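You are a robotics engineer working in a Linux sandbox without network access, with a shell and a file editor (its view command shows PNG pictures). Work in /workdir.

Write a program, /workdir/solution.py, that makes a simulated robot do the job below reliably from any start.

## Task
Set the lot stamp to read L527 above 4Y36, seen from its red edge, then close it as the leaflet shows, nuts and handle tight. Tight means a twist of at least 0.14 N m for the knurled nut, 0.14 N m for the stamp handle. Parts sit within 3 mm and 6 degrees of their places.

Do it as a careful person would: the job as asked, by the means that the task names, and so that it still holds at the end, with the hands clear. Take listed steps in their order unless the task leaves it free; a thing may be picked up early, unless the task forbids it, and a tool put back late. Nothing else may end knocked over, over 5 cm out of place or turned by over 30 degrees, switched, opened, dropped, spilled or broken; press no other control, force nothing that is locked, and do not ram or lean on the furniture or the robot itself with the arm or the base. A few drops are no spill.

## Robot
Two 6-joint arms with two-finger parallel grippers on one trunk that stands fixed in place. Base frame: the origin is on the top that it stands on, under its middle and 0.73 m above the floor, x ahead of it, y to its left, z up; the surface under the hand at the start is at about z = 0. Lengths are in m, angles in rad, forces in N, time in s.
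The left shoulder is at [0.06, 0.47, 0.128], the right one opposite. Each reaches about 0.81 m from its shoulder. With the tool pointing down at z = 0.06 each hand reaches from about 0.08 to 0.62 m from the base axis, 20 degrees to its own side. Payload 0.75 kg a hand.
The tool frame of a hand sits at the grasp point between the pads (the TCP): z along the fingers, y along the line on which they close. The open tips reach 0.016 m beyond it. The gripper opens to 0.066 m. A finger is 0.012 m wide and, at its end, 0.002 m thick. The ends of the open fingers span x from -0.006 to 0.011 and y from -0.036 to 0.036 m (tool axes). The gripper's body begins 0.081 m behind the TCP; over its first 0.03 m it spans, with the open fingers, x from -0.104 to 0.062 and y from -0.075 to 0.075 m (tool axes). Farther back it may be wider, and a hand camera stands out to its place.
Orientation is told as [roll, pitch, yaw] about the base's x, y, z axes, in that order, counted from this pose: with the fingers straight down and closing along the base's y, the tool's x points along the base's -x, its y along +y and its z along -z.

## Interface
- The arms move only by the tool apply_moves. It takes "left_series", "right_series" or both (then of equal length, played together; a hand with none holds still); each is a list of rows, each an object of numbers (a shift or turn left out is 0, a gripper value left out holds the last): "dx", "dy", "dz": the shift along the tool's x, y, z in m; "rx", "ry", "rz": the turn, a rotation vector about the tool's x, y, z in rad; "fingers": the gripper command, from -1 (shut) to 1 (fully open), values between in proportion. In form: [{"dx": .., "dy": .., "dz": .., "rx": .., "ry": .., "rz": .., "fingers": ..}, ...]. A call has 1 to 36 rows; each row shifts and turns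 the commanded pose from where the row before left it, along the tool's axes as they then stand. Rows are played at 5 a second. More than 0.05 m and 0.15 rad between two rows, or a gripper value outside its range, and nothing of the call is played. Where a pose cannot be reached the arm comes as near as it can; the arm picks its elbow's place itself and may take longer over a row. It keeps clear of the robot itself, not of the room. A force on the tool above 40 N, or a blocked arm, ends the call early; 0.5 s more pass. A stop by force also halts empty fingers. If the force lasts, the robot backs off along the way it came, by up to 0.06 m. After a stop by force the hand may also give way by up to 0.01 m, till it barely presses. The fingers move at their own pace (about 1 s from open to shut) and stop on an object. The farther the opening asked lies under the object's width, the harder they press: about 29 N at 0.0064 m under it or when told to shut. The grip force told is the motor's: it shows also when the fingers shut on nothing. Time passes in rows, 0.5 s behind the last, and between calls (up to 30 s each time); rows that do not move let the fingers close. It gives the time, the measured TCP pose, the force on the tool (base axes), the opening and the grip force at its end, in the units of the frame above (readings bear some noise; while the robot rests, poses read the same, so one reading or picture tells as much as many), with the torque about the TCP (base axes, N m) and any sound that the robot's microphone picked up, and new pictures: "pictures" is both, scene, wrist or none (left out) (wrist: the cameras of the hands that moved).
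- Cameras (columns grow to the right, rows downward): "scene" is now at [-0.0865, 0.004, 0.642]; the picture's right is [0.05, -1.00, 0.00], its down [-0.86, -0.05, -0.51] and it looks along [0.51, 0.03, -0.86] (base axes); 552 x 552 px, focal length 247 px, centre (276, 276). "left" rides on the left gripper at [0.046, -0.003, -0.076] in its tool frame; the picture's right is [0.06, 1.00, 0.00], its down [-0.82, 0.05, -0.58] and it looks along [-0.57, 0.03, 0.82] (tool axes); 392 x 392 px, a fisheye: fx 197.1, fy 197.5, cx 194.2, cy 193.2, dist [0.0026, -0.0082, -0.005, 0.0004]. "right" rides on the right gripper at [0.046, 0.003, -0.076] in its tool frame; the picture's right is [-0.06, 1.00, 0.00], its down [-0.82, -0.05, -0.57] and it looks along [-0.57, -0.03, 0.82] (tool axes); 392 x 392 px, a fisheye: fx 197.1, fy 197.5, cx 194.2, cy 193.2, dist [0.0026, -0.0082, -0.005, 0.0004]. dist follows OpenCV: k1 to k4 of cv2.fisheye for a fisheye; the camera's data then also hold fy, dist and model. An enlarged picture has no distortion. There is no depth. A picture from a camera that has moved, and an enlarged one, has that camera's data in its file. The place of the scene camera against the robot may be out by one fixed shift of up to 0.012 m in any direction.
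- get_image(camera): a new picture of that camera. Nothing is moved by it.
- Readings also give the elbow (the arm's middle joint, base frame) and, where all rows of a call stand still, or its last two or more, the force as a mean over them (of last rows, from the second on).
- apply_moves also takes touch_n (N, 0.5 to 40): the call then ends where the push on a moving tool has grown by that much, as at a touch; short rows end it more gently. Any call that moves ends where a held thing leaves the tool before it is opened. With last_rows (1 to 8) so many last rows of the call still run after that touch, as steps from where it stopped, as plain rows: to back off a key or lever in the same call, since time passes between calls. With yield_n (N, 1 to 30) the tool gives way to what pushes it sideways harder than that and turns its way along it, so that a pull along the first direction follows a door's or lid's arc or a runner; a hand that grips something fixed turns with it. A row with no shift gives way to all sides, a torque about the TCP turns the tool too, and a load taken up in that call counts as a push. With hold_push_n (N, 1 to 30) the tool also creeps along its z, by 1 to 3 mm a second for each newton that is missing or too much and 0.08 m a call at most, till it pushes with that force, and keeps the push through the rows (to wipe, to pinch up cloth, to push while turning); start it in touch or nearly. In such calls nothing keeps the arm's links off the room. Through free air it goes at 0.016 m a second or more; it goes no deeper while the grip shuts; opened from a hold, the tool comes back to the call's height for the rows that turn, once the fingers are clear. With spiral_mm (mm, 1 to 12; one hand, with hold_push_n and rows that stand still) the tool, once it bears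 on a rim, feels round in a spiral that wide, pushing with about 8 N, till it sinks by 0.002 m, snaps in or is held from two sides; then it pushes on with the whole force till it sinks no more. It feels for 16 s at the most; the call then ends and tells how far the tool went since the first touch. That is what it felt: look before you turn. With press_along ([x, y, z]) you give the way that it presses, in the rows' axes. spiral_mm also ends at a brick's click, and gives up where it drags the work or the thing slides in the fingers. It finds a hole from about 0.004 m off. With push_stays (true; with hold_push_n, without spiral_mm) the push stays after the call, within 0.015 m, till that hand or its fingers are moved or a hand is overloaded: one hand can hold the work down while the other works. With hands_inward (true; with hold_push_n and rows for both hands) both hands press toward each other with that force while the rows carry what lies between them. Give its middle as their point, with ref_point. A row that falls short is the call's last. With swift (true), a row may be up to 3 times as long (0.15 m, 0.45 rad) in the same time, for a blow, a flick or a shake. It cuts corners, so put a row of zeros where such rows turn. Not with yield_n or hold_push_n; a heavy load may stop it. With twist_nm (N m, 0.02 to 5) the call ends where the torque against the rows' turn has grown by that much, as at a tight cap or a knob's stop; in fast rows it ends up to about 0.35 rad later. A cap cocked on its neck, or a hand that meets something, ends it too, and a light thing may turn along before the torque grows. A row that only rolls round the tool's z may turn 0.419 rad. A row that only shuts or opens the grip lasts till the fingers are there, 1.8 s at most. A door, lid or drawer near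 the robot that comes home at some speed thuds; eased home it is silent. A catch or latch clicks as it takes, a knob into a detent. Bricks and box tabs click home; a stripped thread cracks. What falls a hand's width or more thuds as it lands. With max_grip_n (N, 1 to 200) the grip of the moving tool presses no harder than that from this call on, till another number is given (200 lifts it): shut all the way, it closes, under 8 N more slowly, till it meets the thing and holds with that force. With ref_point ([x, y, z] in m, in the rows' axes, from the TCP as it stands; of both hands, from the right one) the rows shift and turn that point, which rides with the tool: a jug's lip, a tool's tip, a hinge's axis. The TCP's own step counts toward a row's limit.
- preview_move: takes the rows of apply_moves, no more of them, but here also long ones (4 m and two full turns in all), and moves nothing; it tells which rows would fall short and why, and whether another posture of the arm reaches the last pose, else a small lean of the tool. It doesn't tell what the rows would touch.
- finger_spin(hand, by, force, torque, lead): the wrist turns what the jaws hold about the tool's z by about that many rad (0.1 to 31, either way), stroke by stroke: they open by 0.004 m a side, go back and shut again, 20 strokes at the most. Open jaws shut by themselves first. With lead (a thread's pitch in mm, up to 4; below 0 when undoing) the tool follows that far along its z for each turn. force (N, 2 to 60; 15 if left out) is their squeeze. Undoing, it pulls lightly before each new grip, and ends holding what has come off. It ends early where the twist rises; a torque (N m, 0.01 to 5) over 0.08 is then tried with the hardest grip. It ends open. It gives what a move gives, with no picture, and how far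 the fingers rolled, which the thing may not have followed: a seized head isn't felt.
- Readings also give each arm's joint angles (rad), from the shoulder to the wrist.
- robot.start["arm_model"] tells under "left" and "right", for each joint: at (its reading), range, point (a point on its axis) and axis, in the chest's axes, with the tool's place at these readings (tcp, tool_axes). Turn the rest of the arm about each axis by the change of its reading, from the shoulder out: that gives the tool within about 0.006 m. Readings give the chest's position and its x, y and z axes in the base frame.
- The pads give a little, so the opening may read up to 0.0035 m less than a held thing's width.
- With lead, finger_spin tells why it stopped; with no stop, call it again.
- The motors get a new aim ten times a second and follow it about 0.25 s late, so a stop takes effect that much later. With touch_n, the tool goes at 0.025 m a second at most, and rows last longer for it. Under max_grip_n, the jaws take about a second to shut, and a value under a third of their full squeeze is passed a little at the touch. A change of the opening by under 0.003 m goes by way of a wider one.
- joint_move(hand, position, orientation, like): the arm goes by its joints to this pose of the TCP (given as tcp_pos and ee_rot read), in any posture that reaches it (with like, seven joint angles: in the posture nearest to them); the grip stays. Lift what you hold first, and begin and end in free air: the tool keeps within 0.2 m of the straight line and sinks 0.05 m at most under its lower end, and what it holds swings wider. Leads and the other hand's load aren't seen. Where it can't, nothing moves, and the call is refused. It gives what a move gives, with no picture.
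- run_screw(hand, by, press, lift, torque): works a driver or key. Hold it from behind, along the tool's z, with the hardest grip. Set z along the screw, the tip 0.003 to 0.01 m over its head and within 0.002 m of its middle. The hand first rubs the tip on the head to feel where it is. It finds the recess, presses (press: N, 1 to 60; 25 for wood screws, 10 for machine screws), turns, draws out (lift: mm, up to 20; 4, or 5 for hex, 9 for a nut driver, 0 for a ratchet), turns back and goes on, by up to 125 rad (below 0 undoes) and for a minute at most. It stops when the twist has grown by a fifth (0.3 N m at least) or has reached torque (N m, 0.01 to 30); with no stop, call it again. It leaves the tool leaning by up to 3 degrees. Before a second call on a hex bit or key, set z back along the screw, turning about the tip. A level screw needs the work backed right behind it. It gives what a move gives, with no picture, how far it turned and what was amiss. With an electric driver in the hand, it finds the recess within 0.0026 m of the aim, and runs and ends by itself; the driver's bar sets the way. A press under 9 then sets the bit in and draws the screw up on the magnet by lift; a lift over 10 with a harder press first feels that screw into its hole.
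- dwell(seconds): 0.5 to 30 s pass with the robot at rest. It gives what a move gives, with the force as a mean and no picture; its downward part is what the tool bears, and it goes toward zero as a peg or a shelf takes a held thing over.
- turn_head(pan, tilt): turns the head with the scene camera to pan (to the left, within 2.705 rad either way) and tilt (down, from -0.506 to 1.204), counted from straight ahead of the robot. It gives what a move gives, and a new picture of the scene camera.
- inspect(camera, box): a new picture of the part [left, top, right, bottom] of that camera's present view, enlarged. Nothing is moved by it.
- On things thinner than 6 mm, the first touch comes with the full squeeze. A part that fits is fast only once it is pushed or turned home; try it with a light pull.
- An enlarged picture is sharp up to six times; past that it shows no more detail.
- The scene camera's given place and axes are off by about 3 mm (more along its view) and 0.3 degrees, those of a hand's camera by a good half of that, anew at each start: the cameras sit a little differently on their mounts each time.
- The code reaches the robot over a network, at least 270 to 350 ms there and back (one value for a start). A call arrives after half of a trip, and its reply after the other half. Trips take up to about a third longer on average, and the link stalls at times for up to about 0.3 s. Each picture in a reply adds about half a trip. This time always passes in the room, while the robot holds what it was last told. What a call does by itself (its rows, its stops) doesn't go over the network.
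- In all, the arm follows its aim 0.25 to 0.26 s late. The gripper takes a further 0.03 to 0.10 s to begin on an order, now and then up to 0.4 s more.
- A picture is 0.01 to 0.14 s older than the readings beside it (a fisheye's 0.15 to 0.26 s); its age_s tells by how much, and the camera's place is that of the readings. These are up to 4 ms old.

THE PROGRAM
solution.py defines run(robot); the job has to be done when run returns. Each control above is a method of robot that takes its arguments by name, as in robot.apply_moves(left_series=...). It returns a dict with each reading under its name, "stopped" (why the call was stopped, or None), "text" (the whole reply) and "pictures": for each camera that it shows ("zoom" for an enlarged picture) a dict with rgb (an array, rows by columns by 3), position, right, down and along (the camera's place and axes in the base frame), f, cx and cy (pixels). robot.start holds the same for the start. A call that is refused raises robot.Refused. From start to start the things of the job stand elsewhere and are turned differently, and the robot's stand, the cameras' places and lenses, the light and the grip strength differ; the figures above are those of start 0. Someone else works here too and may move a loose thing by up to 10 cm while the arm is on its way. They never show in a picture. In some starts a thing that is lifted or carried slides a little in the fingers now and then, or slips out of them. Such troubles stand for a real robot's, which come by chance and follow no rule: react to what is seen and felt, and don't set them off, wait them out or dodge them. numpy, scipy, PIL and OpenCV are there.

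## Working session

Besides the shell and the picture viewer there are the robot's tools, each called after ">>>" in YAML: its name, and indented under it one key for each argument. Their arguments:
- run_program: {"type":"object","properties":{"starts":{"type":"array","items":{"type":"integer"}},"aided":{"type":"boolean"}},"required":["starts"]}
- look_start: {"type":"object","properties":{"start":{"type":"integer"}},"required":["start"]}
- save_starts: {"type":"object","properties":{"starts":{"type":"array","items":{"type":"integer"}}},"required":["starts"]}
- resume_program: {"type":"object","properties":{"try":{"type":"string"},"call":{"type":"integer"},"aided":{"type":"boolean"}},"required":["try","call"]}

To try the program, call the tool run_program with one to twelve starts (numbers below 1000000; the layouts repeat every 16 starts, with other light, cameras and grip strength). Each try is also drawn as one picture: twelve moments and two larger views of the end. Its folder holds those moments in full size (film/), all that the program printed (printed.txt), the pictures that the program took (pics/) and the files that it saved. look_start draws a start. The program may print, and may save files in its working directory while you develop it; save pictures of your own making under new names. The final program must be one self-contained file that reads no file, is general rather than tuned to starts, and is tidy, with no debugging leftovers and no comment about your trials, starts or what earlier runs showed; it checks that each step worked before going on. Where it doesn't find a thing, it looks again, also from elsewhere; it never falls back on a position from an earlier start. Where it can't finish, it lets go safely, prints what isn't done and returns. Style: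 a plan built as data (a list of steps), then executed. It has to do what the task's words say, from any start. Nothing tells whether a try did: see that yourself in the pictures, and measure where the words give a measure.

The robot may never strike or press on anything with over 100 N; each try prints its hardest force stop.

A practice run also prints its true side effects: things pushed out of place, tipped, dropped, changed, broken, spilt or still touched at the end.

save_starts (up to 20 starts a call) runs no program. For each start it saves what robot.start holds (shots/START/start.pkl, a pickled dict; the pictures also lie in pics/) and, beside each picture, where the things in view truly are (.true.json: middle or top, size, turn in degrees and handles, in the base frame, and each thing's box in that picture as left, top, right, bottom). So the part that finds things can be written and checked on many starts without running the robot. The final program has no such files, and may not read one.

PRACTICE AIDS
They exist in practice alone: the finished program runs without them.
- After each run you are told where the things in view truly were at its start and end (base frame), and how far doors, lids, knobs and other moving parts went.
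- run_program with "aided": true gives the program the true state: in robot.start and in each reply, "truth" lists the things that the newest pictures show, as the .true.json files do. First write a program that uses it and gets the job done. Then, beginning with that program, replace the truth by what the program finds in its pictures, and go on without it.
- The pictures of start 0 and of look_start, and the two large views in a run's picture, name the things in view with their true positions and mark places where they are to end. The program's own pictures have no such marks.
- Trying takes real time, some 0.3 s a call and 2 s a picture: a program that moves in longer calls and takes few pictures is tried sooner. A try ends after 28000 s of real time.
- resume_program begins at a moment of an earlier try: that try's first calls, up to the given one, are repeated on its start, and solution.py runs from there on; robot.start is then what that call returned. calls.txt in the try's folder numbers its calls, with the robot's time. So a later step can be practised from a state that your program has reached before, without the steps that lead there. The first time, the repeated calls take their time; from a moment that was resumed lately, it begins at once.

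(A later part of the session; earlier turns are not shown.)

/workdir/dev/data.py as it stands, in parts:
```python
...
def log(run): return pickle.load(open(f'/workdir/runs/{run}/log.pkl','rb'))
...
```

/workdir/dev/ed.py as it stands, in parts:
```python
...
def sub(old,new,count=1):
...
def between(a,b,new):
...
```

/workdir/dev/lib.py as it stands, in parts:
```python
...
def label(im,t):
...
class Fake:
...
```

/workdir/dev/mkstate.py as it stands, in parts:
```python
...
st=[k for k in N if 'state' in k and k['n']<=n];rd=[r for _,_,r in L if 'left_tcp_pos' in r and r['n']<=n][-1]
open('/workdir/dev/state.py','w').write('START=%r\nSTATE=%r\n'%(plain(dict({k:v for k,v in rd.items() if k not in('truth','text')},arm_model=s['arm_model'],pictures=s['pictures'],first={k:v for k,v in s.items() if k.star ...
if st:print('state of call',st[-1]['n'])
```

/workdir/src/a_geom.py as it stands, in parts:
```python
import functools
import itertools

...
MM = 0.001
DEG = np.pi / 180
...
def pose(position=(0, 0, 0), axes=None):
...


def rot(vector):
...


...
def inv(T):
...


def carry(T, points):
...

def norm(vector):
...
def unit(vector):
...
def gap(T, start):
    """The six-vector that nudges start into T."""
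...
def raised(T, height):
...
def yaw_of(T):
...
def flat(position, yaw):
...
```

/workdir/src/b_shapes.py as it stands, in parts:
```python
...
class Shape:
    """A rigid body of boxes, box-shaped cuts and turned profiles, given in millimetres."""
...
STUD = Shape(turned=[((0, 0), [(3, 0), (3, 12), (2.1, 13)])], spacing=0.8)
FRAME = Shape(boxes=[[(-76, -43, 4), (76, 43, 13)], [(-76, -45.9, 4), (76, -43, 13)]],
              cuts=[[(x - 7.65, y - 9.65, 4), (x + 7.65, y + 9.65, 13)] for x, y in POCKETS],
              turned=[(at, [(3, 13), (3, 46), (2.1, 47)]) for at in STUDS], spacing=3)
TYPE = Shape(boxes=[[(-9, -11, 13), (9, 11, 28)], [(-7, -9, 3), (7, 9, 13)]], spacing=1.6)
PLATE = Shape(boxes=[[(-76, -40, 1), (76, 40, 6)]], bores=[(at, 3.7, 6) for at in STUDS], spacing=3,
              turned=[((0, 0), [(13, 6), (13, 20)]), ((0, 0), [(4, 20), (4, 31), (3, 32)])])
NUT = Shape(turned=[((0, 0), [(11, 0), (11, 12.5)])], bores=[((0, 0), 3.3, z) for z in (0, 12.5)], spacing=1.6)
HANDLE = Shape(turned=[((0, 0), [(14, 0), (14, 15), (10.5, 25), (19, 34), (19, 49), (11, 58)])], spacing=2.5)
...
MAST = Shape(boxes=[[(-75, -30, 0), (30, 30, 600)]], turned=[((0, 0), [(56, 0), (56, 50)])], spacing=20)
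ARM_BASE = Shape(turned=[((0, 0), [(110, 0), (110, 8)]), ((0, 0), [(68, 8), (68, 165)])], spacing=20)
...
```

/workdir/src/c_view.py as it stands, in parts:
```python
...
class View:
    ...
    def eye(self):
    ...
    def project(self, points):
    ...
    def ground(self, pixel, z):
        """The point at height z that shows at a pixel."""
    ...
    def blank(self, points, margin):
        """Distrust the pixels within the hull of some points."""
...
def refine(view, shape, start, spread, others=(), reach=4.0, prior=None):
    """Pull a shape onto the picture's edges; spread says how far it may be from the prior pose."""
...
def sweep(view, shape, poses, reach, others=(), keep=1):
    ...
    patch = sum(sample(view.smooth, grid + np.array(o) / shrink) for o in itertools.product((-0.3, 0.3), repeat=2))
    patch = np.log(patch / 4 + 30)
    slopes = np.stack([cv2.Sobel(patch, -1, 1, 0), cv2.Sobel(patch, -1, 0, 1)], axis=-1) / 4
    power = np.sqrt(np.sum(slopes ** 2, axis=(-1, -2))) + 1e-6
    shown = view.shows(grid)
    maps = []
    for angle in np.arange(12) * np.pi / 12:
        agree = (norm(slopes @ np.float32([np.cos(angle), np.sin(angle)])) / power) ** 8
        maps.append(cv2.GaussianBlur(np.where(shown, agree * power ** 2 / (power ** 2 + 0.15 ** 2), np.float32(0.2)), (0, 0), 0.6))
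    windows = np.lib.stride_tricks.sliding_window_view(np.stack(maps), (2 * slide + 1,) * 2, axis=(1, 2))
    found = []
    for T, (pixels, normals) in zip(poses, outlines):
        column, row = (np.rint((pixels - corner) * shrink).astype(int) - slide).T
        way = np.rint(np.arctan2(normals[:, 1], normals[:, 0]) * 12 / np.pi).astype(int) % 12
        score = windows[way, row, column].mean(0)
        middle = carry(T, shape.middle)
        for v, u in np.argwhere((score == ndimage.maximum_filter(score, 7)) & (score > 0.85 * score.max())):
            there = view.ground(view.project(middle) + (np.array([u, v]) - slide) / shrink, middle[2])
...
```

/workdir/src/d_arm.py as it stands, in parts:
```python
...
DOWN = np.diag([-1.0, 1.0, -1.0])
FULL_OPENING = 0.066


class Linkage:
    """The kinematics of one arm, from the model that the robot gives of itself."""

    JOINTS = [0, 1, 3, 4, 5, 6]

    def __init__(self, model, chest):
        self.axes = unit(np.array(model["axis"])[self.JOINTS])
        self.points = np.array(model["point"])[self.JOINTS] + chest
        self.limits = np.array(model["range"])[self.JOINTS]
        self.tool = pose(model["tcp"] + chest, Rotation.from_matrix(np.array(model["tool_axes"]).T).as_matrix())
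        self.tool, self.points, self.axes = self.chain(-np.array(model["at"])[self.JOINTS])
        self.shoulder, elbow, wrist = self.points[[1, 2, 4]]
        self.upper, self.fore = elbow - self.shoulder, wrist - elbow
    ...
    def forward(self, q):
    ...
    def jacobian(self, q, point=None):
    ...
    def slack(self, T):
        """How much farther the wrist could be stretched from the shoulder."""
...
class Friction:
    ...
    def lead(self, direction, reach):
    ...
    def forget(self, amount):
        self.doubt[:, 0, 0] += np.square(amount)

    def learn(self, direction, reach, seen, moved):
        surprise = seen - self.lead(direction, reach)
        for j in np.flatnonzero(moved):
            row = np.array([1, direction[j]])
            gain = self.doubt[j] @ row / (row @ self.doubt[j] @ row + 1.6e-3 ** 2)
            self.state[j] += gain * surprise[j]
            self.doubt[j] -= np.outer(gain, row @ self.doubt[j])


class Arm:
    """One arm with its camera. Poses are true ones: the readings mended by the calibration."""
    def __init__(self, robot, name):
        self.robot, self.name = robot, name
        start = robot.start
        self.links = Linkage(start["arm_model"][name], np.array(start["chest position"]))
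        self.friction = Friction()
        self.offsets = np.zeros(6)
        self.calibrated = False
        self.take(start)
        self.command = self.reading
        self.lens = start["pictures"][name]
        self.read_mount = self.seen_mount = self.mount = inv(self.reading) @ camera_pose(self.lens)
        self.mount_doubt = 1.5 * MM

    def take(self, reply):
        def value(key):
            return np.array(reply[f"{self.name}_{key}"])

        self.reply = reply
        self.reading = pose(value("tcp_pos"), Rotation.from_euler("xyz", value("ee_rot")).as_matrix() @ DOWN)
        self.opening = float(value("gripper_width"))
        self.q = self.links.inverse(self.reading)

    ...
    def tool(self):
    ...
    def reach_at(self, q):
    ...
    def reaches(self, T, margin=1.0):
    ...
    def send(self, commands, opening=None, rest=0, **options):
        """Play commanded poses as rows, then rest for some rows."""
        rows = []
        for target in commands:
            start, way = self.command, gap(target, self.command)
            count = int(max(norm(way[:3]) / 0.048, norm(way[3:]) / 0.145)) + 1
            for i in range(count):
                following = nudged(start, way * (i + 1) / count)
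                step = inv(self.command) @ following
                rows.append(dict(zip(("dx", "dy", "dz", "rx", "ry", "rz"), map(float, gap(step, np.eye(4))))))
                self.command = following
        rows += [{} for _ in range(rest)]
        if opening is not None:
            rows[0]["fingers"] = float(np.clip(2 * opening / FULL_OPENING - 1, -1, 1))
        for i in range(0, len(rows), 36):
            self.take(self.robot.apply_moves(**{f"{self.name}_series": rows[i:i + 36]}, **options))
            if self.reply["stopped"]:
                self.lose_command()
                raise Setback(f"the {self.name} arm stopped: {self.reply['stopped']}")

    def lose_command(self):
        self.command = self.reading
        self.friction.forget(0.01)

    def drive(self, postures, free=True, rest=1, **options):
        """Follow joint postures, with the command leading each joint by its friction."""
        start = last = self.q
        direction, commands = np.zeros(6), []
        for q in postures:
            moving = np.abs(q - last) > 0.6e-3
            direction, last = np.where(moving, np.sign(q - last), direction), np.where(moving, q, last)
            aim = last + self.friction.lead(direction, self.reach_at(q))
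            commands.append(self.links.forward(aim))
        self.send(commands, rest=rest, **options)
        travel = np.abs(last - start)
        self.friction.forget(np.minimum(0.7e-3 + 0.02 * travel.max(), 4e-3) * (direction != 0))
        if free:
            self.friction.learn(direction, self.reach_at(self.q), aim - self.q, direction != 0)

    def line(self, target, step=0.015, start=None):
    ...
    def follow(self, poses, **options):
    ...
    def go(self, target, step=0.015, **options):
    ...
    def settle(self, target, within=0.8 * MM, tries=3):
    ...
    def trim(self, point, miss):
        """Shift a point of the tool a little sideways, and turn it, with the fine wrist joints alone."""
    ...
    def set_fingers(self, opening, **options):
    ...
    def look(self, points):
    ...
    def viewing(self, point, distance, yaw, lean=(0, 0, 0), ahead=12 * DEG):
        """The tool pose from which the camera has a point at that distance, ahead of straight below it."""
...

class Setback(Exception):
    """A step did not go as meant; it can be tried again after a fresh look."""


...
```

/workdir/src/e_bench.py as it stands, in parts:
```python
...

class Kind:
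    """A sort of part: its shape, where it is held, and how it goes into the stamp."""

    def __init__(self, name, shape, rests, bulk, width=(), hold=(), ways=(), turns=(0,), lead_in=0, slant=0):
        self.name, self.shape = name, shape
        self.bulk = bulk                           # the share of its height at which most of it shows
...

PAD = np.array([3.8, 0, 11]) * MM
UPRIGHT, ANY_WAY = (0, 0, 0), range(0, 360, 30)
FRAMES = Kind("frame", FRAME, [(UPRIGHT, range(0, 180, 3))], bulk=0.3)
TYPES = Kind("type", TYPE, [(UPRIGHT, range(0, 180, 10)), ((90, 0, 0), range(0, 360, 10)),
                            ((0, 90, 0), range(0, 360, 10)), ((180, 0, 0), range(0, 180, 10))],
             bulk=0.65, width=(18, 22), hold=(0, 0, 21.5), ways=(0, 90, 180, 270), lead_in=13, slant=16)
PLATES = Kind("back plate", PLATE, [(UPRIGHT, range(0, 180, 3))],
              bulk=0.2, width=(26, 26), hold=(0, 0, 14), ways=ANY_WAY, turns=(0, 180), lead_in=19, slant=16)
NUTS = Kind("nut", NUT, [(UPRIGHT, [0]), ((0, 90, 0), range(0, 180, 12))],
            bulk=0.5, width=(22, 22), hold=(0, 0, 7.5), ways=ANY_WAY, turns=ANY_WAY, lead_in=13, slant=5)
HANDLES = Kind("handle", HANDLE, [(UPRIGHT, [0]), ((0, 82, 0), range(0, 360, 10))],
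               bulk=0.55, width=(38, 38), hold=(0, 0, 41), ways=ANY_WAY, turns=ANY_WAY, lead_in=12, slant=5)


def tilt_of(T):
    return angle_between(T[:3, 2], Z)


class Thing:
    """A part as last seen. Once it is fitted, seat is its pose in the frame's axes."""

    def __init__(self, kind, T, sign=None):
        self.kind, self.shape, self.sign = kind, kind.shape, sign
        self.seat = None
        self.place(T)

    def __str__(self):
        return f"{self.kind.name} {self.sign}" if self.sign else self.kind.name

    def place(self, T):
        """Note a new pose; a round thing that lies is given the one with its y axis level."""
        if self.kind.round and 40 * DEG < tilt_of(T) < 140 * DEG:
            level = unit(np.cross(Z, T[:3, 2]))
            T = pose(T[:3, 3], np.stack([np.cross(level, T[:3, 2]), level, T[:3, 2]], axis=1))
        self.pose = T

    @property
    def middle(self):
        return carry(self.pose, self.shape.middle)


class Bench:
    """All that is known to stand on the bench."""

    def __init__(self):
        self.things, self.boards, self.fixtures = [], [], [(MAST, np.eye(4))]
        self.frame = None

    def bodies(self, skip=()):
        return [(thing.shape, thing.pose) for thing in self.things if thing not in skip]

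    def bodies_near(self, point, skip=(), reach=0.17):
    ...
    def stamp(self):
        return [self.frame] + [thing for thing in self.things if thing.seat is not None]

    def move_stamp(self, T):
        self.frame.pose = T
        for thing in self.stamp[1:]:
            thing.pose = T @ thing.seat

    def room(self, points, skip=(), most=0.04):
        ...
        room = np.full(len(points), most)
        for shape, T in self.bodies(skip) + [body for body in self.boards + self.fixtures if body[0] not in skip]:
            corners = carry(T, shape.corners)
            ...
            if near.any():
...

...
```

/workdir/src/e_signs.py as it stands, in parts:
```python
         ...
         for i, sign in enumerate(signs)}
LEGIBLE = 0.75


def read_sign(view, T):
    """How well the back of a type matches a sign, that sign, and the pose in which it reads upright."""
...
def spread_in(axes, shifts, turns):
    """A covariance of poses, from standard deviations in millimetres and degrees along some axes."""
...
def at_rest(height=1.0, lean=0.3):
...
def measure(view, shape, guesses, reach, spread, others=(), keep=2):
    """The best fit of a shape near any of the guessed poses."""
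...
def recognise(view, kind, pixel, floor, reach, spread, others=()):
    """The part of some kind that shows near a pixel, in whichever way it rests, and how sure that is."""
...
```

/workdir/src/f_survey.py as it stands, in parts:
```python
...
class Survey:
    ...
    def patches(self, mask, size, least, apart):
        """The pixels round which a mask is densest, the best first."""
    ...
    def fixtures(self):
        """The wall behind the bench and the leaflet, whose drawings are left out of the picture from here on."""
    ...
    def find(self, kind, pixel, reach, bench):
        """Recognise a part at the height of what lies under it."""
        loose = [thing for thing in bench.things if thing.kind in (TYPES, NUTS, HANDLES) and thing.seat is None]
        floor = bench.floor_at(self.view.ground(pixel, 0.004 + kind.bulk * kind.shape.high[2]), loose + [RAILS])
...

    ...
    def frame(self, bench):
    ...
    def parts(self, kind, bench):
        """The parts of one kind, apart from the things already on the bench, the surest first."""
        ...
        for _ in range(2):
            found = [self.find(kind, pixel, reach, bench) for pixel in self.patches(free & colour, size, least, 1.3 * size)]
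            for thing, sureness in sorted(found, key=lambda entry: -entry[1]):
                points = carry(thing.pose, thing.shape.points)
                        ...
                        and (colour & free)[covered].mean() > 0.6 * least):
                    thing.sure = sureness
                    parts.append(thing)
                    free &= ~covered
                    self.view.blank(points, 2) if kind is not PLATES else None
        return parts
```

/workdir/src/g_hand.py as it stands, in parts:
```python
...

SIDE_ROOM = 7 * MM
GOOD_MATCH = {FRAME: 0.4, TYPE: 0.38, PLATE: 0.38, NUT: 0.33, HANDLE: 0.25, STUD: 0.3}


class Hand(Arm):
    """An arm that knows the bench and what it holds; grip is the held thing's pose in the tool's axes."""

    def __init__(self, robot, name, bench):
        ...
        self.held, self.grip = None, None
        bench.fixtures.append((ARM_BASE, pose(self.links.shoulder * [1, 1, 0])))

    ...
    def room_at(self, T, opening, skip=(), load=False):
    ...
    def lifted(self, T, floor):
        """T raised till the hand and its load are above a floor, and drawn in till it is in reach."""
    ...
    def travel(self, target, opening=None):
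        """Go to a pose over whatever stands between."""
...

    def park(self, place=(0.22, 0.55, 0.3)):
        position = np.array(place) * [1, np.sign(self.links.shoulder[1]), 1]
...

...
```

```bash
cd /workdir/dev; cat > /tmp/e.py <<'E'
import sys;sys.path.insert(0,'/workdir/dev')
from ed import *
sub("import functools\n","import collections\nimport functools\n")
sub("NUT = Shape(turned=[((0, 0), [(11, 0), (11, 12.5)])], bores=[((0, 0), 3.3, z) for z in (0, 12.5)], spacing=1.6)",
    "NUT = Shape(turned=[((0, 0), [(10, 0), (11, 3), (11, 13)])], bores=[((0, 0), 3.3, z) for z in (0, 13)], spacing=1.6)")
# ---- arm
sub('''        self.offsets = np.zeros(6)
        self.calibrated = False
        self.take(start)
        self.command = self.reading
''','''        self.offsets = np.zeros(6)
        self.take(start)
        self.command, self.command_known = self.reading, False
''')
sub('''        self.opening = float(value("gripper_width"))
''','''        self.opening, self.twist = float(value("gripper_width")), value("wrist_torque")[2]
''')
sub('''                self.lose_command()
                raise Setback(f"the {self.name} arm stopped: {self.reply['stopped']}")

    def lose_command(self):
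        self.command = self.reading
        self.friction.forget(0.01)
''','''                self.command, self.command_known = self.reading, False
                self.friction.forget(0.01)
                trouble = Snug if "torque grew" in str(self.reply["stopped"]) else Setback
                raise trouble(f"the {self.name} arm {self.reply['stopped']}")

    def renew_command(self):
        """Rows count from the commanded pose; where that is not known, set it anew."""
        if not self.command_known:
            T = self.reading
            angles = Rotation.from_matrix(T[:3, :3] @ DOWN).as_euler("xyz")
            self.take(self.robot.joint_move(hand=self.name, position=T[:3, 3].tolist(), orientation=angles.tolist()))
            self.command, self.command_known = T, True
''')
sub('''        if free:
            self.friction.learn(direction, self.reach_at(self.q), aim - self.q, direction != 0)
''','''        if free and self.command_known:
            stuck = (travel > 1.2e-3) & (np.abs(self.q - start) < 0.3 * travel)
            self.friction.learn(direction, self.reach_at(self.q), aim - self.q + 3e-3 * stuck * direction)
''')
sub('''        self.doubt[:, 0, 0] += np.square(amount)

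    def learn(self, direction, reach, seen, moved):
        surprise = seen - self.lead(direction, reach)
        for j in np.flatnonzero(moved):
''','''        self.doubt[:, 0, 0] += np.square(amount)
        self.doubt[:, 1, 1] += np.square(np.minimum(amount, 0.5e-3))

    def learn(self, direction, reach, seen):
        surprise = seen - self.lead(direction, reach)
        for j in np.flatnonzero(direction):
''')
sub('''            self.doubt[j] -= np.outer(gain, row @ self.doubt[j])
''','''            self.doubt[j] -= np.outer(gain, row @ self.doubt[j])
        self.state[:, 1] = self.state[:, 1].clip(0.4 * self.USUAL, 1.5 * self.USUAL + 5e-3)
''')
sub('''    def __init__(self):
        self.state = np.array([[0, 0, 0, 0, 0, 0], [2.5, 15, 6.3, 2.2, 3.4, 2.6]]).T * 1e-3
''','''    USUAL = np.array([2.5, 15, 6.3, 2.2, 3.4, 2.6]) * 1e-3

    def __init__(self):
        self.state = np.c_[np.zeros(6), self.USUAL]
''')
between('''

class Setback(Exception):''',None,'')
sub('''FULL_OPENING = 0.066

''','''FULL_OPENING = 0.066


class Setback(Exception):
    """A step did not go as meant; it can be tried again after a fresh look."""


class Snug(Setback):
    """A turn ended because the twist grew."""


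def pointing(position, yaw, lean=(0, 0, 0)):
    return pose(position, rot(lean) @ rot(yaw * Z) @ DOWN)

''')
# ---- kinds
between('class Kind:','def tilt_of','''PAD = np.array([3.8, 0, 11]) * MM
UPRIGHT, ANY_WAY = (0, 0, 0), range(0, 360, 30)


class Kind:
    """A sort of part: its shape, how it can rest, where it is held, and how it goes into the stamp."""

    def __init__(self, name, shape, rests, bulk, width=(), hold=(), ways=(), turns=(0,),
                 lead_in=0, slant=0, thread=0, pitch=0):
        self.name, self.shape = name, shape
        self.bulk = bulk                           # the share of its height at which most of it shows
        self.width = np.array(width) * MM          # across its x and y, where it is held
        self.hold = np.array(hold) * MM            # the point that goes between the fingers
        self.turns = np.array(turns) * DEG         # the turns that leave it looking the same
        self.lead_in = lead_in * MM                # how high over its seat it first meets the stamp
        self.slant = slant * DEG                   # how far the hand may lean while fitting it
        self.thread = thread * MM                  # how high over its seat it has to be turned from
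        self.pitch = pitch * MM / (2 * np.pi)      # how far it sinks for each radian
        self.round = len(turns) > 2
        points = shape.points[::3]
        self.skin = np.r_[points, points[points[:, 2] < shape.low[2] + 1e-6] * [1, 1, 0]]
        self.rests = [(self.laid(rot(np.array(tilt) * DEG)), np.array(yaws) * DEG) for tilt, yaws in rests]
        self.grips = np.array([self.grip(way * DEG, lean * DEG) for way in ways for lean in range(0, 360, 15)])

    def laid(self, axes):
        """The pose with these axes in which the part touches the ground."""
        return pose(-(self.skin @ axes[2]).min() * Z, axes)

    def grip(self, way, lean):
        """The part's pose in the tool's axes, for fingers that close in some direction and lean about it."""
        across = rot(way * Z) @ X
        along = rot(lean * across) @ -Z
        axes = np.stack([np.cross(across, along), across, along], axis=1)
        return inv(pose(self.hold - axes @ PAD, axes))

    def span(self, grip):
        """The part's width between the fingers."""
        return self.width[np.abs(grip[..., 1, :2]).argmax(-1)]


FRAMES = Kind("frame", FRAME, [(UPRIGHT, range(0, 180, 3))], bulk=0.3)
TYPES = Kind("type", TYPE, [(UPRIGHT, range(0, 180, 10)), ((90, 0, 0), range(0, 360, 10)),
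                            ((0, 90, 0), range(0, 360, 10)), ((180, 0, 0), range(0, 180, 10))],
             bulk=0.65, width=(18, 22), hold=(0, 0, 21.5), ways=(0, 90, 180, 270), lead_in=12.5, slant=16)
PLATES = Kind("back plate", PLATE, [(UPRIGHT, range(0, 180, 3))], bulk=0.2, width=(26, 26),
              hold=(0, 0, 14), ways=ANY_WAY, turns=(0, 180), lead_in=18.5, slant=16)
NUTS = Kind("nut", NUT, [(UPRIGHT, [0]), ((0, 90, 0), range(0, 360, 12))], bulk=0.5, width=(22, 22),
            hold=(0, 0, 8), ways=ANY_WAY, turns=ANY_WAY, lead_in=12.5, slant=5, thread=6, pitch=1)
HANDLES = Kind("handle", HANDLE, [(UPRIGHT, [0]), ((0, 82, 0), range(0, 360, 10))], bulk=0.55, width=(38, 38),
               hold=(0, 0, 41), ways=ANY_WAY, turns=ANY_WAY, lead_in=11.5, slant=5, thread=5, pitch=1.25)


class Place(collections.namedtuple("Place", "kind position sign", defaults=[None])):
    """Where a part belongs, in millimetres along the frame's axes."""

    def poses(self, frame):
        return [frame.pose @ flat(np.array(self.position) * MM, turn) for turn in self.kind.turns]


''')
between('class Thing:','    def __str__','''class Thing:
    """A part as last seen."""

    def __init__(self, kind, T, sign=None):
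        self.kind, self.shape, self.sign = kind, kind.shape, sign
        self.scouted = False                       # whether a hand's camera has had a look at it
        self.seat = None                           # once it is fitted, its pose in the frame's axes
        self.thread_left = kind.thread
        self.place(T)

''')
sub('''        self.things, self.boards, self.fixtures = [], [], [(MAST, np.eye(4))]
        self.frame = None
''','''        self.things, self.boards, self.fixtures, self.robot_parts = [], [], [], [(MAST, np.eye(4))]
        self.frame = None
''')
sub('''    def move_stamp(self, T):
        self.frame.pose = T
        for thing in self.stamp[1:]:
            thing.pose = T @ thing.seat
''','''    @property
    def loose(self):
        return [thing for thing in self.things if thing.seat is None]

    @property
    def cover(self):
        """The part of the stamp that shows best from above."""
        return next((thing for thing in self.stamp if thing.kind is PLATES), self.frame)

    def move_stamp(self, part, T):
        """Note where the stamp stands, from the pose of one of its parts."""
        T = T @ inv(part.seat)
        for thing in self.stamp:
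            thing.pose = T @ thing.seat
''')
sub("return [self.frame] + [thing for thing in self.things if thing.seat is not None]","return [thing for thing in self.things if thing.seat is not None]")
sub("        for shape, T in self.bodies(skip) + [body for body in self.boards + self.fixtures if body[0] not in skip]:",
    "        fixed = [body for body in self.boards + self.fixtures + self.robot_parts if body[0] not in skip]\n        for shape, T in self.bodies(skip) + fixed:")
sub('''                    thing.sure = sureness
''','')
sub('''                    self.view.blank(points, 2) if kind is not PLATES else None
''','''                    if kind is not PLATES:
                        self.view.blank(points, 2)
''')
sub('''            found = [self.find(kind, pixel, reach, bench) for pixel in self.patches(free & colour, size, least, 1.3 * size)]
''','''            pixels = self.patches(free & colour, size, least, 1.3 * size)
            found = [self.find(kind, pixel, reach, bench) for pixel in pixels]
''')
sub("loose = [thing for thing in bench.things if thing.kind in (TYPES, NUTS, HANDLES) and thing.seat is None]","loose = [thing for thing in bench.loose if thing.kind is not PLATES]")
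sub('''        maps.append(cv2.GaussianBlur(np.where(shown, agree * power ** 2 / (power ** 2 + 0.15 ** 2), np.float32(0.2)), (0, 0), 0.6))
''','''        support = np.where(shown, agree * power ** 2 / (power ** 2 + 0.15 ** 2), np.float32(0.2))
        maps.append(cv2.GaussianBlur(support, (0, 0), 0.6))
''')
sub('''SIDE_ROOM = 7 * MM
GOOD_MATCH = {FRAME: 0.4, TYPE: 0.38, PLATE: 0.38, NUT: 0.33, HANDLE: 0.25, STUD: 0.3}


''','')
sub("LEGIBLE = 0.75\n","LEGIBLE = 0.75\nGOOD_MATCH = {FRAME: 0.4, TYPE: 0.38, PLATE: 0.38, NUT: 0.35, HANDLE: 0.25, STUD: 0.35}\n")
sub("bench.fixtures.append((ARM_BASE","self.idle_twists = [0.03]\n        bench.robot_parts.append((ARM_BASE")
between("    def park(self",None,'''    def park(self, place=PARKING[0]):
        position = np.array(place) * [1, np.sign(self.links.shoulder[1]), 1]
        if norm(self.tool[:3, 3] - position) > 0.04:
            self.travel(pointing(position, 0))

    # -- looking

    def viewpoint(self, point, distance, yaws=(0, 50, -50, 100, -100, 150, -150), lean=(0, 0, 0), floor=0):
        """The first free pose for looking down at a point; yaws and lean count from the arm's bearing."""
        bearing = self.bearing(point)
        for out, yaw in itertools.product((0, 10, 20, 30, -15, 40), yaws):
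            T = self.viewing(point, distance, bearing + yaw * DEG, rot(bearing * Z) @ (lean - out * DEG * Y))
            T = self.lifted(T, floor) if self.links.slack(T) > -0.02 else T
            if self.reaches(T, 0.5) and self.room_at(T, FULL_OPENING) > 0.02:
                return T
        return None

    def hover(self, thing):
        T = self.viewpoint(thing.middle, 0.15 + 0.7 * thing.shape.high.max())
        if T is None:
            raise Setback(f"the {self.name} hand cannot get over the {thing}")
        self.travel(T, opening=0.05)

    def look_round(self, shape, T, reach):
        points = carry(T, shape.points[::5])
        return self.look(np.concatenate([points + reach * way for way in (X, -X, Y, -Y)]))

    def hiding(self, thing):
        if self.held:
            self.held.pose = self.tool @ self.grip
        return self.bench.bodies_near(thing.middle, [thing])

    def scout(self, thing):
        """Go over a loose thing, and tell afresh how it rests and which sign it bears."""
        self.hover(thing)
        view = self.look_round(thing.shape, thing.pose, 0.022)
        floor = carry(thing.pose, thing.kind.skin)[:, 2].min()
        spread = at_rest(4, 4 if thing.kind is PLATES else 1)
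        seen, sureness = None, GOOD_MATCH[thing.shape]
        for z in floor + np.array([0, -7, 7, -14]) * MM:
            if z > -4 * MM and sureness % 1 < 1.7 * GOOD_MATCH[thing.shape]:
                found = recognise(view, thing.kind, view.project(thing.middle), z, 0.018, spread, self.hiding(thing))
                seen, sureness = max((seen, sureness), found, key=lambda entry: entry[1])
        if seen is None:
            raise Setback(f"the {thing} is not where it was")
        thing.pose, thing.sign, thing.scouted = seen.pose, seen.sign, True

    def examine(self, thing, reach, turn, spread):
        """Measure a thing at rest that should be within reach and turn of where it was last seen."""
        view = self.look_round(thing.shape, thing.pose, reach)
        step = 1.5 * MM / norm(thing.shape.high - thing.shape.middle)
        count = 0 if thing.kind.round and tilt_of(thing.pose) < 0.3 else int(turn / step)
        guesses = [pose(thing.middle, rot(k * step * Z)) @ pose(-thing.middle) @ thing.pose
                   for k in sorted(range(-count, count + 1), key=abs)]
        fit = measure(view, thing.shape, guesses, reach, spread, self.hiding(thing))
        if fit.match < GOOD_MATCH[thing.shape] or fit.count < 30:
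            raise Setback(f"the {thing} is not where it was")
        thing.place(fit.pose)
        return view

    def examine_stamp(self):
        bench = self.bench
        bench.move_stamp(bench.frame, flat(bench.frame.pose[:3, 3] * [1, 1, 0], yaw_of(bench.frame.pose)))
        self.examine(bench.cover, 0.01, 4 * DEG, at_rest(0.6, 0.15))
        bench.move_stamp(bench.cover, bench.cover.pose)

    def examine_held(self):
        """Measure how the held thing sits in the fingers, in which it may have slid."""
        self.check_hold()
        shape = self.held.shape
        view = self.look_round(shape, self.tool @ self.grip, 5 * MM)
        spread = spread_in(self.tool, (2, 0.5, 1.5), (1.5, 3, 1.5))
        slides = [pose(PAD + drop * MM * Z, rot(lean * DEG * Y)) @ pose(-PAD) @ self.grip
                  for lean in (0, -8, 8, -18, 18) for drop in (0, 5)]
        fit = measure(view, shape, [self.tool @ grip for grip in slides], 6 * MM, spread)
        steady = refine(view, shape, fit.pose, spread, prior=self.tool @ self.grip)
        if fit.match < 0.8 * GOOD_MATCH[shape]:
            raise Setback(f"the {self.held} sits badly in the fingers")
        self.grip = inv(self.tool) @ (steady if steady.match > fit.match - 0.04 else fit).pose

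    # -- taking and leaving

    def holds(self):
        if self.held and self.opening < self.held.kind.span(self.grip) - 9 * MM:
            self.held = None
        return self.held is not None

    def check_hold(self):
        thing = self.held
        if not self.holds():
            raise Setback(f"the {thing} has left the fingers")

    def pick(self, thing, grip, side_room):
        """Take a thing so that it has the given pose in the tool's axes, and lift it clear."""
        span = thing.kind.span(grip)
        over = inv(grip) @ pose((carry(grip, thing.shape.points)[:, 2].min().clip(-0.015) - 0.026) * Z)
        self.travel(self.lifted(thing.pose @ over @ pose(-0.012 * Z), 0), opening=span + 2 * side_room)
        for reach, turn in (0.012, 12 * DEG), (0.004, 0):
            self.examine(thing, reach, turn, at_rest(3, 2 if thing.kind is PLATES else 0.5))
            self.go(thing.pose @ over, rest=2)
        self.settle(thing.pose @ over, within=0.2 * side_room, tries=2)
        target = thing.pose @ inv(grip)
        self.go(target, step=0.008)
        self.settle(target, within=0.8 * MM)
        if norm(gap(target, self.tool)[:3]) > 4 * MM:
            raise Setback(f"the fingers did not get round the {thing}")
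        self.set_fingers(0)
        if not -5 * MM < self.opening - span < 2.5 * MM:
            raise Setback(f"the fingers did not close squarely on the {thing}")
        self.held, self.grip = thing, inv(self.tool) @ thing.pose
        self.grip[1, 3] -= carry(self.grip, thing.kind.hold)[1]
        self.friction.forget(0.005)
        self.rise(0.02)

    def rise(self, height):
        self.go(self.lifted(raised(self.tool, height), 0), step=0.008)
        self.renew_command()

    def let_go(self):
        """Ease any push, open a little and draw back along the fingers."""
        if self.held:
            self.held.place(self.tool @ self.grip)
        self.drive([self.q])
        self.held = None
        self.set_fingers(self.opening + 0.012)
        self.go(self.lifted(self.tool @ pose(-0.035 * Z), 0), step=0.008, rest=2)
        self.renew_command()

    def set_down(self, T, look=True):
        self.travel(self.lifted(raised(T, 0.025) @ inv(self.grip), 0))
        if look:
            self.examine_held()
        self.go(raised(T, 0.007) @ inv(self.grip), step=0.008)
        self.go(raised(T, -0.003) @ inv(self.grip), step=0.003, free=False)
        self.check_hold()
        thing = self.held
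        self.let_go()
        thing.place(T)
        thing.scouted = thing.kind is not TYPES or thing.sign is not None

    # -- fitting a held part into the stamp

    def sight(self, place):
        """Look past the held part at the stamp, and give the part's pose at its place."""
        def seat():
            return min(place.poses(self.bench.frame), key=lambda T: norm(gap(T, self.tool @ self.grip)[3:]))

        self.examine_held()
        self.examine_stamp()
        if place.kind is NUTS:
            fit = measure(self.look_round(STUD, seat(), 0.008), STUD, [seat()], 1.5 * MM,
                          spread_in(np.eye(3), (0.6, 0.6, 0.1), (0.1, 0.1, 0.1)), [(NUT, self.held.pose)])
            if fit.match > GOOD_MATCH[STUD]:
                return fit.pose
        return seat()

    def lowering(self, z):
        """The posture in which the shoulder alone has brought the held part's foot to some height."""
        foot = (self.tool @ self.grip)[:3, 3]
        return self.q + np.eye(6)[1] * (z - foot[2]) / self.links.jacobian(self.q, foot)[2, 1]

    def aim(self, mouth):
        """Hold the part just over a pose, so that lowering it from the shoulder takes it there."""
        over = raised(mouth, 3.5 * MM) @ inv(self.grip)
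        self.go(over, step=0.008)
        self.settle(over, within=1.2 * MM, tries=2)
        for _ in range(8):
            landing = self.links.forward(self.lowering(mouth[2, 3]) + self.offsets) @ self.grip
            miss = gap(mouth, landing)
            miss[5] *= not self.held.kind.round
            if norm(miss[:2]) < 0.3 * MM and abs(miss[5]) * self.held.shape.high[0] < 0.25 * MM:
                break
            self.trim(landing[:3, 3], 0.8 * miss)

    def push_home(self, seat):
        """Lower the part for as long as it gives way; tells whether it went all the way in."""
        def height():
            return (self.tool @ self.grip)[2, 3] - seat[2, 3]

        kind = self.held.kind
        self.drive(np.linspace(self.q, self.lowering(seat[2, 3] + kind.lead_in - 5 * MM), 5)[1:], free=False)
        before = kind.lead_in
        while kind.thread + 1 * MM < height() < before - 1.5 * MM:
            before = height()
            self.go(raised(seat, max(before - 8 * MM, kind.thread - 3 * MM)) @ inv(self.grip), step=0.003, free=False)
        if height() < kind.thread + 2.5 * MM:
            self.examine_held()
        return height() < kind.thread + 3 * MM

    def insert(self, place, seat):
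        kind = place.kind
        for offsets in SEARCH_PATTERN:
            aside = 1.5 * (carry(self.grip, kind.skin)[:, 0].max() - PAD[0])
            over = raised(seat, kind.lead_in + 0.018 + aside / 2) @ inv(self.grip)
            self.travel(self.lifted(pose(-aside * unit(over[:3, 0] * [1, 1, 0])) @ over, 0))
            seat = self.sight(place)
            if not self.reaches(seat @ inv(self.grip), 0.3):
                raise Setback(f"the place of the {self.held} is out of reach")
            self.go(raised(seat, kind.lead_in + 0.01) @ inv(self.grip))
            for offset in offsets:
                self.aim(seat @ pose(np.r_[np.array(offset) * MM, kind.lead_in]))
                if self.push_home(seat):
                    return self.let_go()
                self.go(raised(self.tool, seat[2, 3] + kind.lead_in + 4 * MM - (self.tool @ self.grip)[2, 3]))
        raise Setback(f"the {self.held} does not go in")

    def sits(self, thing, place):
        """Look whether a part is in its place, and bears the right sign the right way round."""
        self.examine_stamp()
        seat = min(place.poses(self.bench.frame), key=lambda T: norm(gap(T, thing.pose)[3:]))
        seat = raised(seat, thing.thread_left)
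        view = self.look_round(thing.shape, seat, 0.006)
        fit = measure(view, thing.shape, [seat, raised(seat, 0.008)], 0.005, at_rest(3, 1), self.hiding(thing))
        miss = gap(fit.pose, seat)
        if thing.kind is TYPES:
            score, sign, upright = read_sign(view, fit.pose)
            if score < LEGIBLE or sign != place.sign or norm(gap(upright, seat)[3:]) > 6 * DEG:
                return False
        return fit.match > GOOD_MATCH[thing.shape] and norm(miss[:2]) < 3 * MM and miss[2] < 4 * MM

    # -- turning the nuts and the handle

    def upright(self, thing, roll, press=0):
        """The tool's pose round a threaded part, at some roll of the wrist."""
        point = carry(thing.pose, thing.kind.hold) - press * Z
        return pointing(point, self.bearing(point) - roll) @ pose(-PAD)

    def rolls(self, thing):
        """The longest run of wrist rolls through which this hand can turn a part."""
        rolls = np.linspace(-2.6, 2.6, 41)
        poses = [self.upright(thing, roll) for roll in rolls]
        low = [other for other in self.bench.stamp if other is thing or other.kind is not HANDLES]
        runs, count = ndimage.label([self.reaches(T, 0.1) and self.room_at(T, 0.05, low) > 4 * MM for T in poses])
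        return max((rolls[runs == i + 1] for i in range(count)), key=len, default=[])

    def reach_round(self, thing, roll):
        """Bring the open fingers from elsewhere to both sides of a threaded part."""
        self.travel(self.lifted(self.upright(thing, roll, -0.04), 0), opening=thing.kind.width[0] + 0.014)
        self.track(thing, 0.012)
        self.go(self.upright(thing, roll), step=0.008, rest=2)

    def track(self, thing, reach):
        """Measure how high a threaded part stands, and whether the stamp has crept under it."""
        before = thing.pose
        self.examine(thing, reach, 0, at_rest(3, 0.1))
        shift = gap(thing.pose, before)[:3]
        thing.seat = raised(thing.seat, shift[2])
        self.bench.move_stamp(thing, pose(shift) @ before)

    def regrip(self, thing, roll):
        if self.opening < thing.kind.width[0] + 0.005:
            self.drive([self.q])
            self.set_fingers(thing.kind.width[0] + 0.014)
            self.follow([self.upright(thing, back) for back in np.r_[np.arange(self.q[5], roll, -0.14), roll]], rest=2)
        self.track(thing, 0.005)
        self.settle(self.upright(thing, roll), within=0.6 * MM)
        self.set_fingers(0)
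        if abs(self.opening - thing.kind.width[0]) > 5 * MM:
            raise Setback(f"the fingers did not close on the {thing}")

    def stroke(self, thing, rolls, press, **options):
        """Turn a gripped part through some rolls; tells whether it ran freely."""
        start = self.q[5]
        try:
            self.follow([self.upright(thing, roll, press) for roll in rolls], free=False, **options)
            return True
        except Snug:
            return False
        finally:
            sunk = (self.q[5] - start) * thing.kind.pitch
            thing.thread_left -= sunk
            thing.pose, thing.seat = raised(thing.pose, -sunk), raised(thing.seat, -sunk)

    def run_down(self, thing, place, short):
        """Turn a part, stroke by stroke, till it is snug or that far short of its seat."""
        kind, rolls = thing.kind, self.rolls(thing)
        self.reach_round(thing, rolls[0])
        for _ in range(int(2.5 * kind.thread / kind.pitch / np.ptp(rolls))):
            self.regrip(thing, rolls[0])
            seen = thing.seat[2, 3] - place.position[2] * MM
            thing.thread_left = min(kind.thread, max(thing.thread_left, seen - 2.5 * MM))
            end = min(rolls[-1], rolls[0] + (thing.thread_left - short) / kind.pitch)
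            if self.stroke(thing, np.r_[rolls[rolls < end], end], 2.5 * MM, rest=2, twist_nm=0.08):
                self.idle_twists.append(self.twist)
                if end < rolls[-1]:
                    return self.let_go()
            elif thing.thread_left < 2 * MM:
                return self.let_go()
            else:
                self.stroke(thing, rolls[rolls < self.q[5] + 0.13][::-1], 2.5 * MM)
        raise Setback(f"the {thing} does not run down")

    def tighten(self, thing, twist):
        """Turn a part on by small steps till the wrist twice feels that much more twist than in free turns."""
        rolls = self.rolls(thing)
        first = max(rolls[0], min(0, rolls[-1] - 2))
        self.reach_round(thing, first)
        for _ in range(5):
            self.regrip(thing, first)
            firm = False
            for _ in range(40):
                self.stroke(thing, [self.q[5] + (0.02 if firm else 0.08)], 3 * MM, rest=4)
                firm, again = self.twist > twist + max(0.03, np.median(self.idle_twists)), firm
                if firm and again:
                    return self.let_go()
                if self.q[5] > rolls[-1] and not firm:
                    break
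        raise Setback(f"the {thing} does not get tight")
''')
sub('''class Hand(Arm):''','''PARKING = [(0.22, 0.55, 0.3), (0.02, 0.72, 0.32)]
SEARCH_PATTERN = [[(0, 0), (0, 0)], [(0, 0), (0.7, 0), (-0.7, 0)], [(0, 0), (0, 0.7), (0, -0.7)],
                  [(0.8, 0.8), (-0.8, -0.8), (0.8, -0.8), (-0.8, 0.8)], [(1.5, 0), (-1.5, 0), (0, 1.5), (0, -1.5)]]


class Hand(Arm):''')
E
python3 /tmp/e.py; cd ..; git init -q 2>/dev/null; cd dev; python3 -c "
from lib import *
L=log('011_start8')
for n in ('left','right'):
    A=Arm(Fake(L),n);print(A.links.jacobian(A.q)[5],A.links.limits.T,A.links.wrist)
L=log('014_start8');print([r['stopped'] for _,_,r in L if r.get('stopped')][:1])
"; rm -rf /workdir/.git
```

```text
[-1.   0.   0.  -0.3 -0.   1. ] [[-3.05 -1.82  0.03 -3.05 -1.83 -3.05]
 [ 3.05  1.22  3.11  3.05  2.2   3.05]] [-0.   0.  -0.2]
[ 1.    0.    0.    0.05  0.   -1.  ] [[-3.05 -1.82  0.03 -3.05 -1.83 -3.05]
 [ 3.05  1.22  3.11  3.05  2.2   3.05]] [-0.   0.  -0.2]
['stopped in row 26 (right hand): the torque grew by the amount asked; the commanded pose is now the measured one']
```

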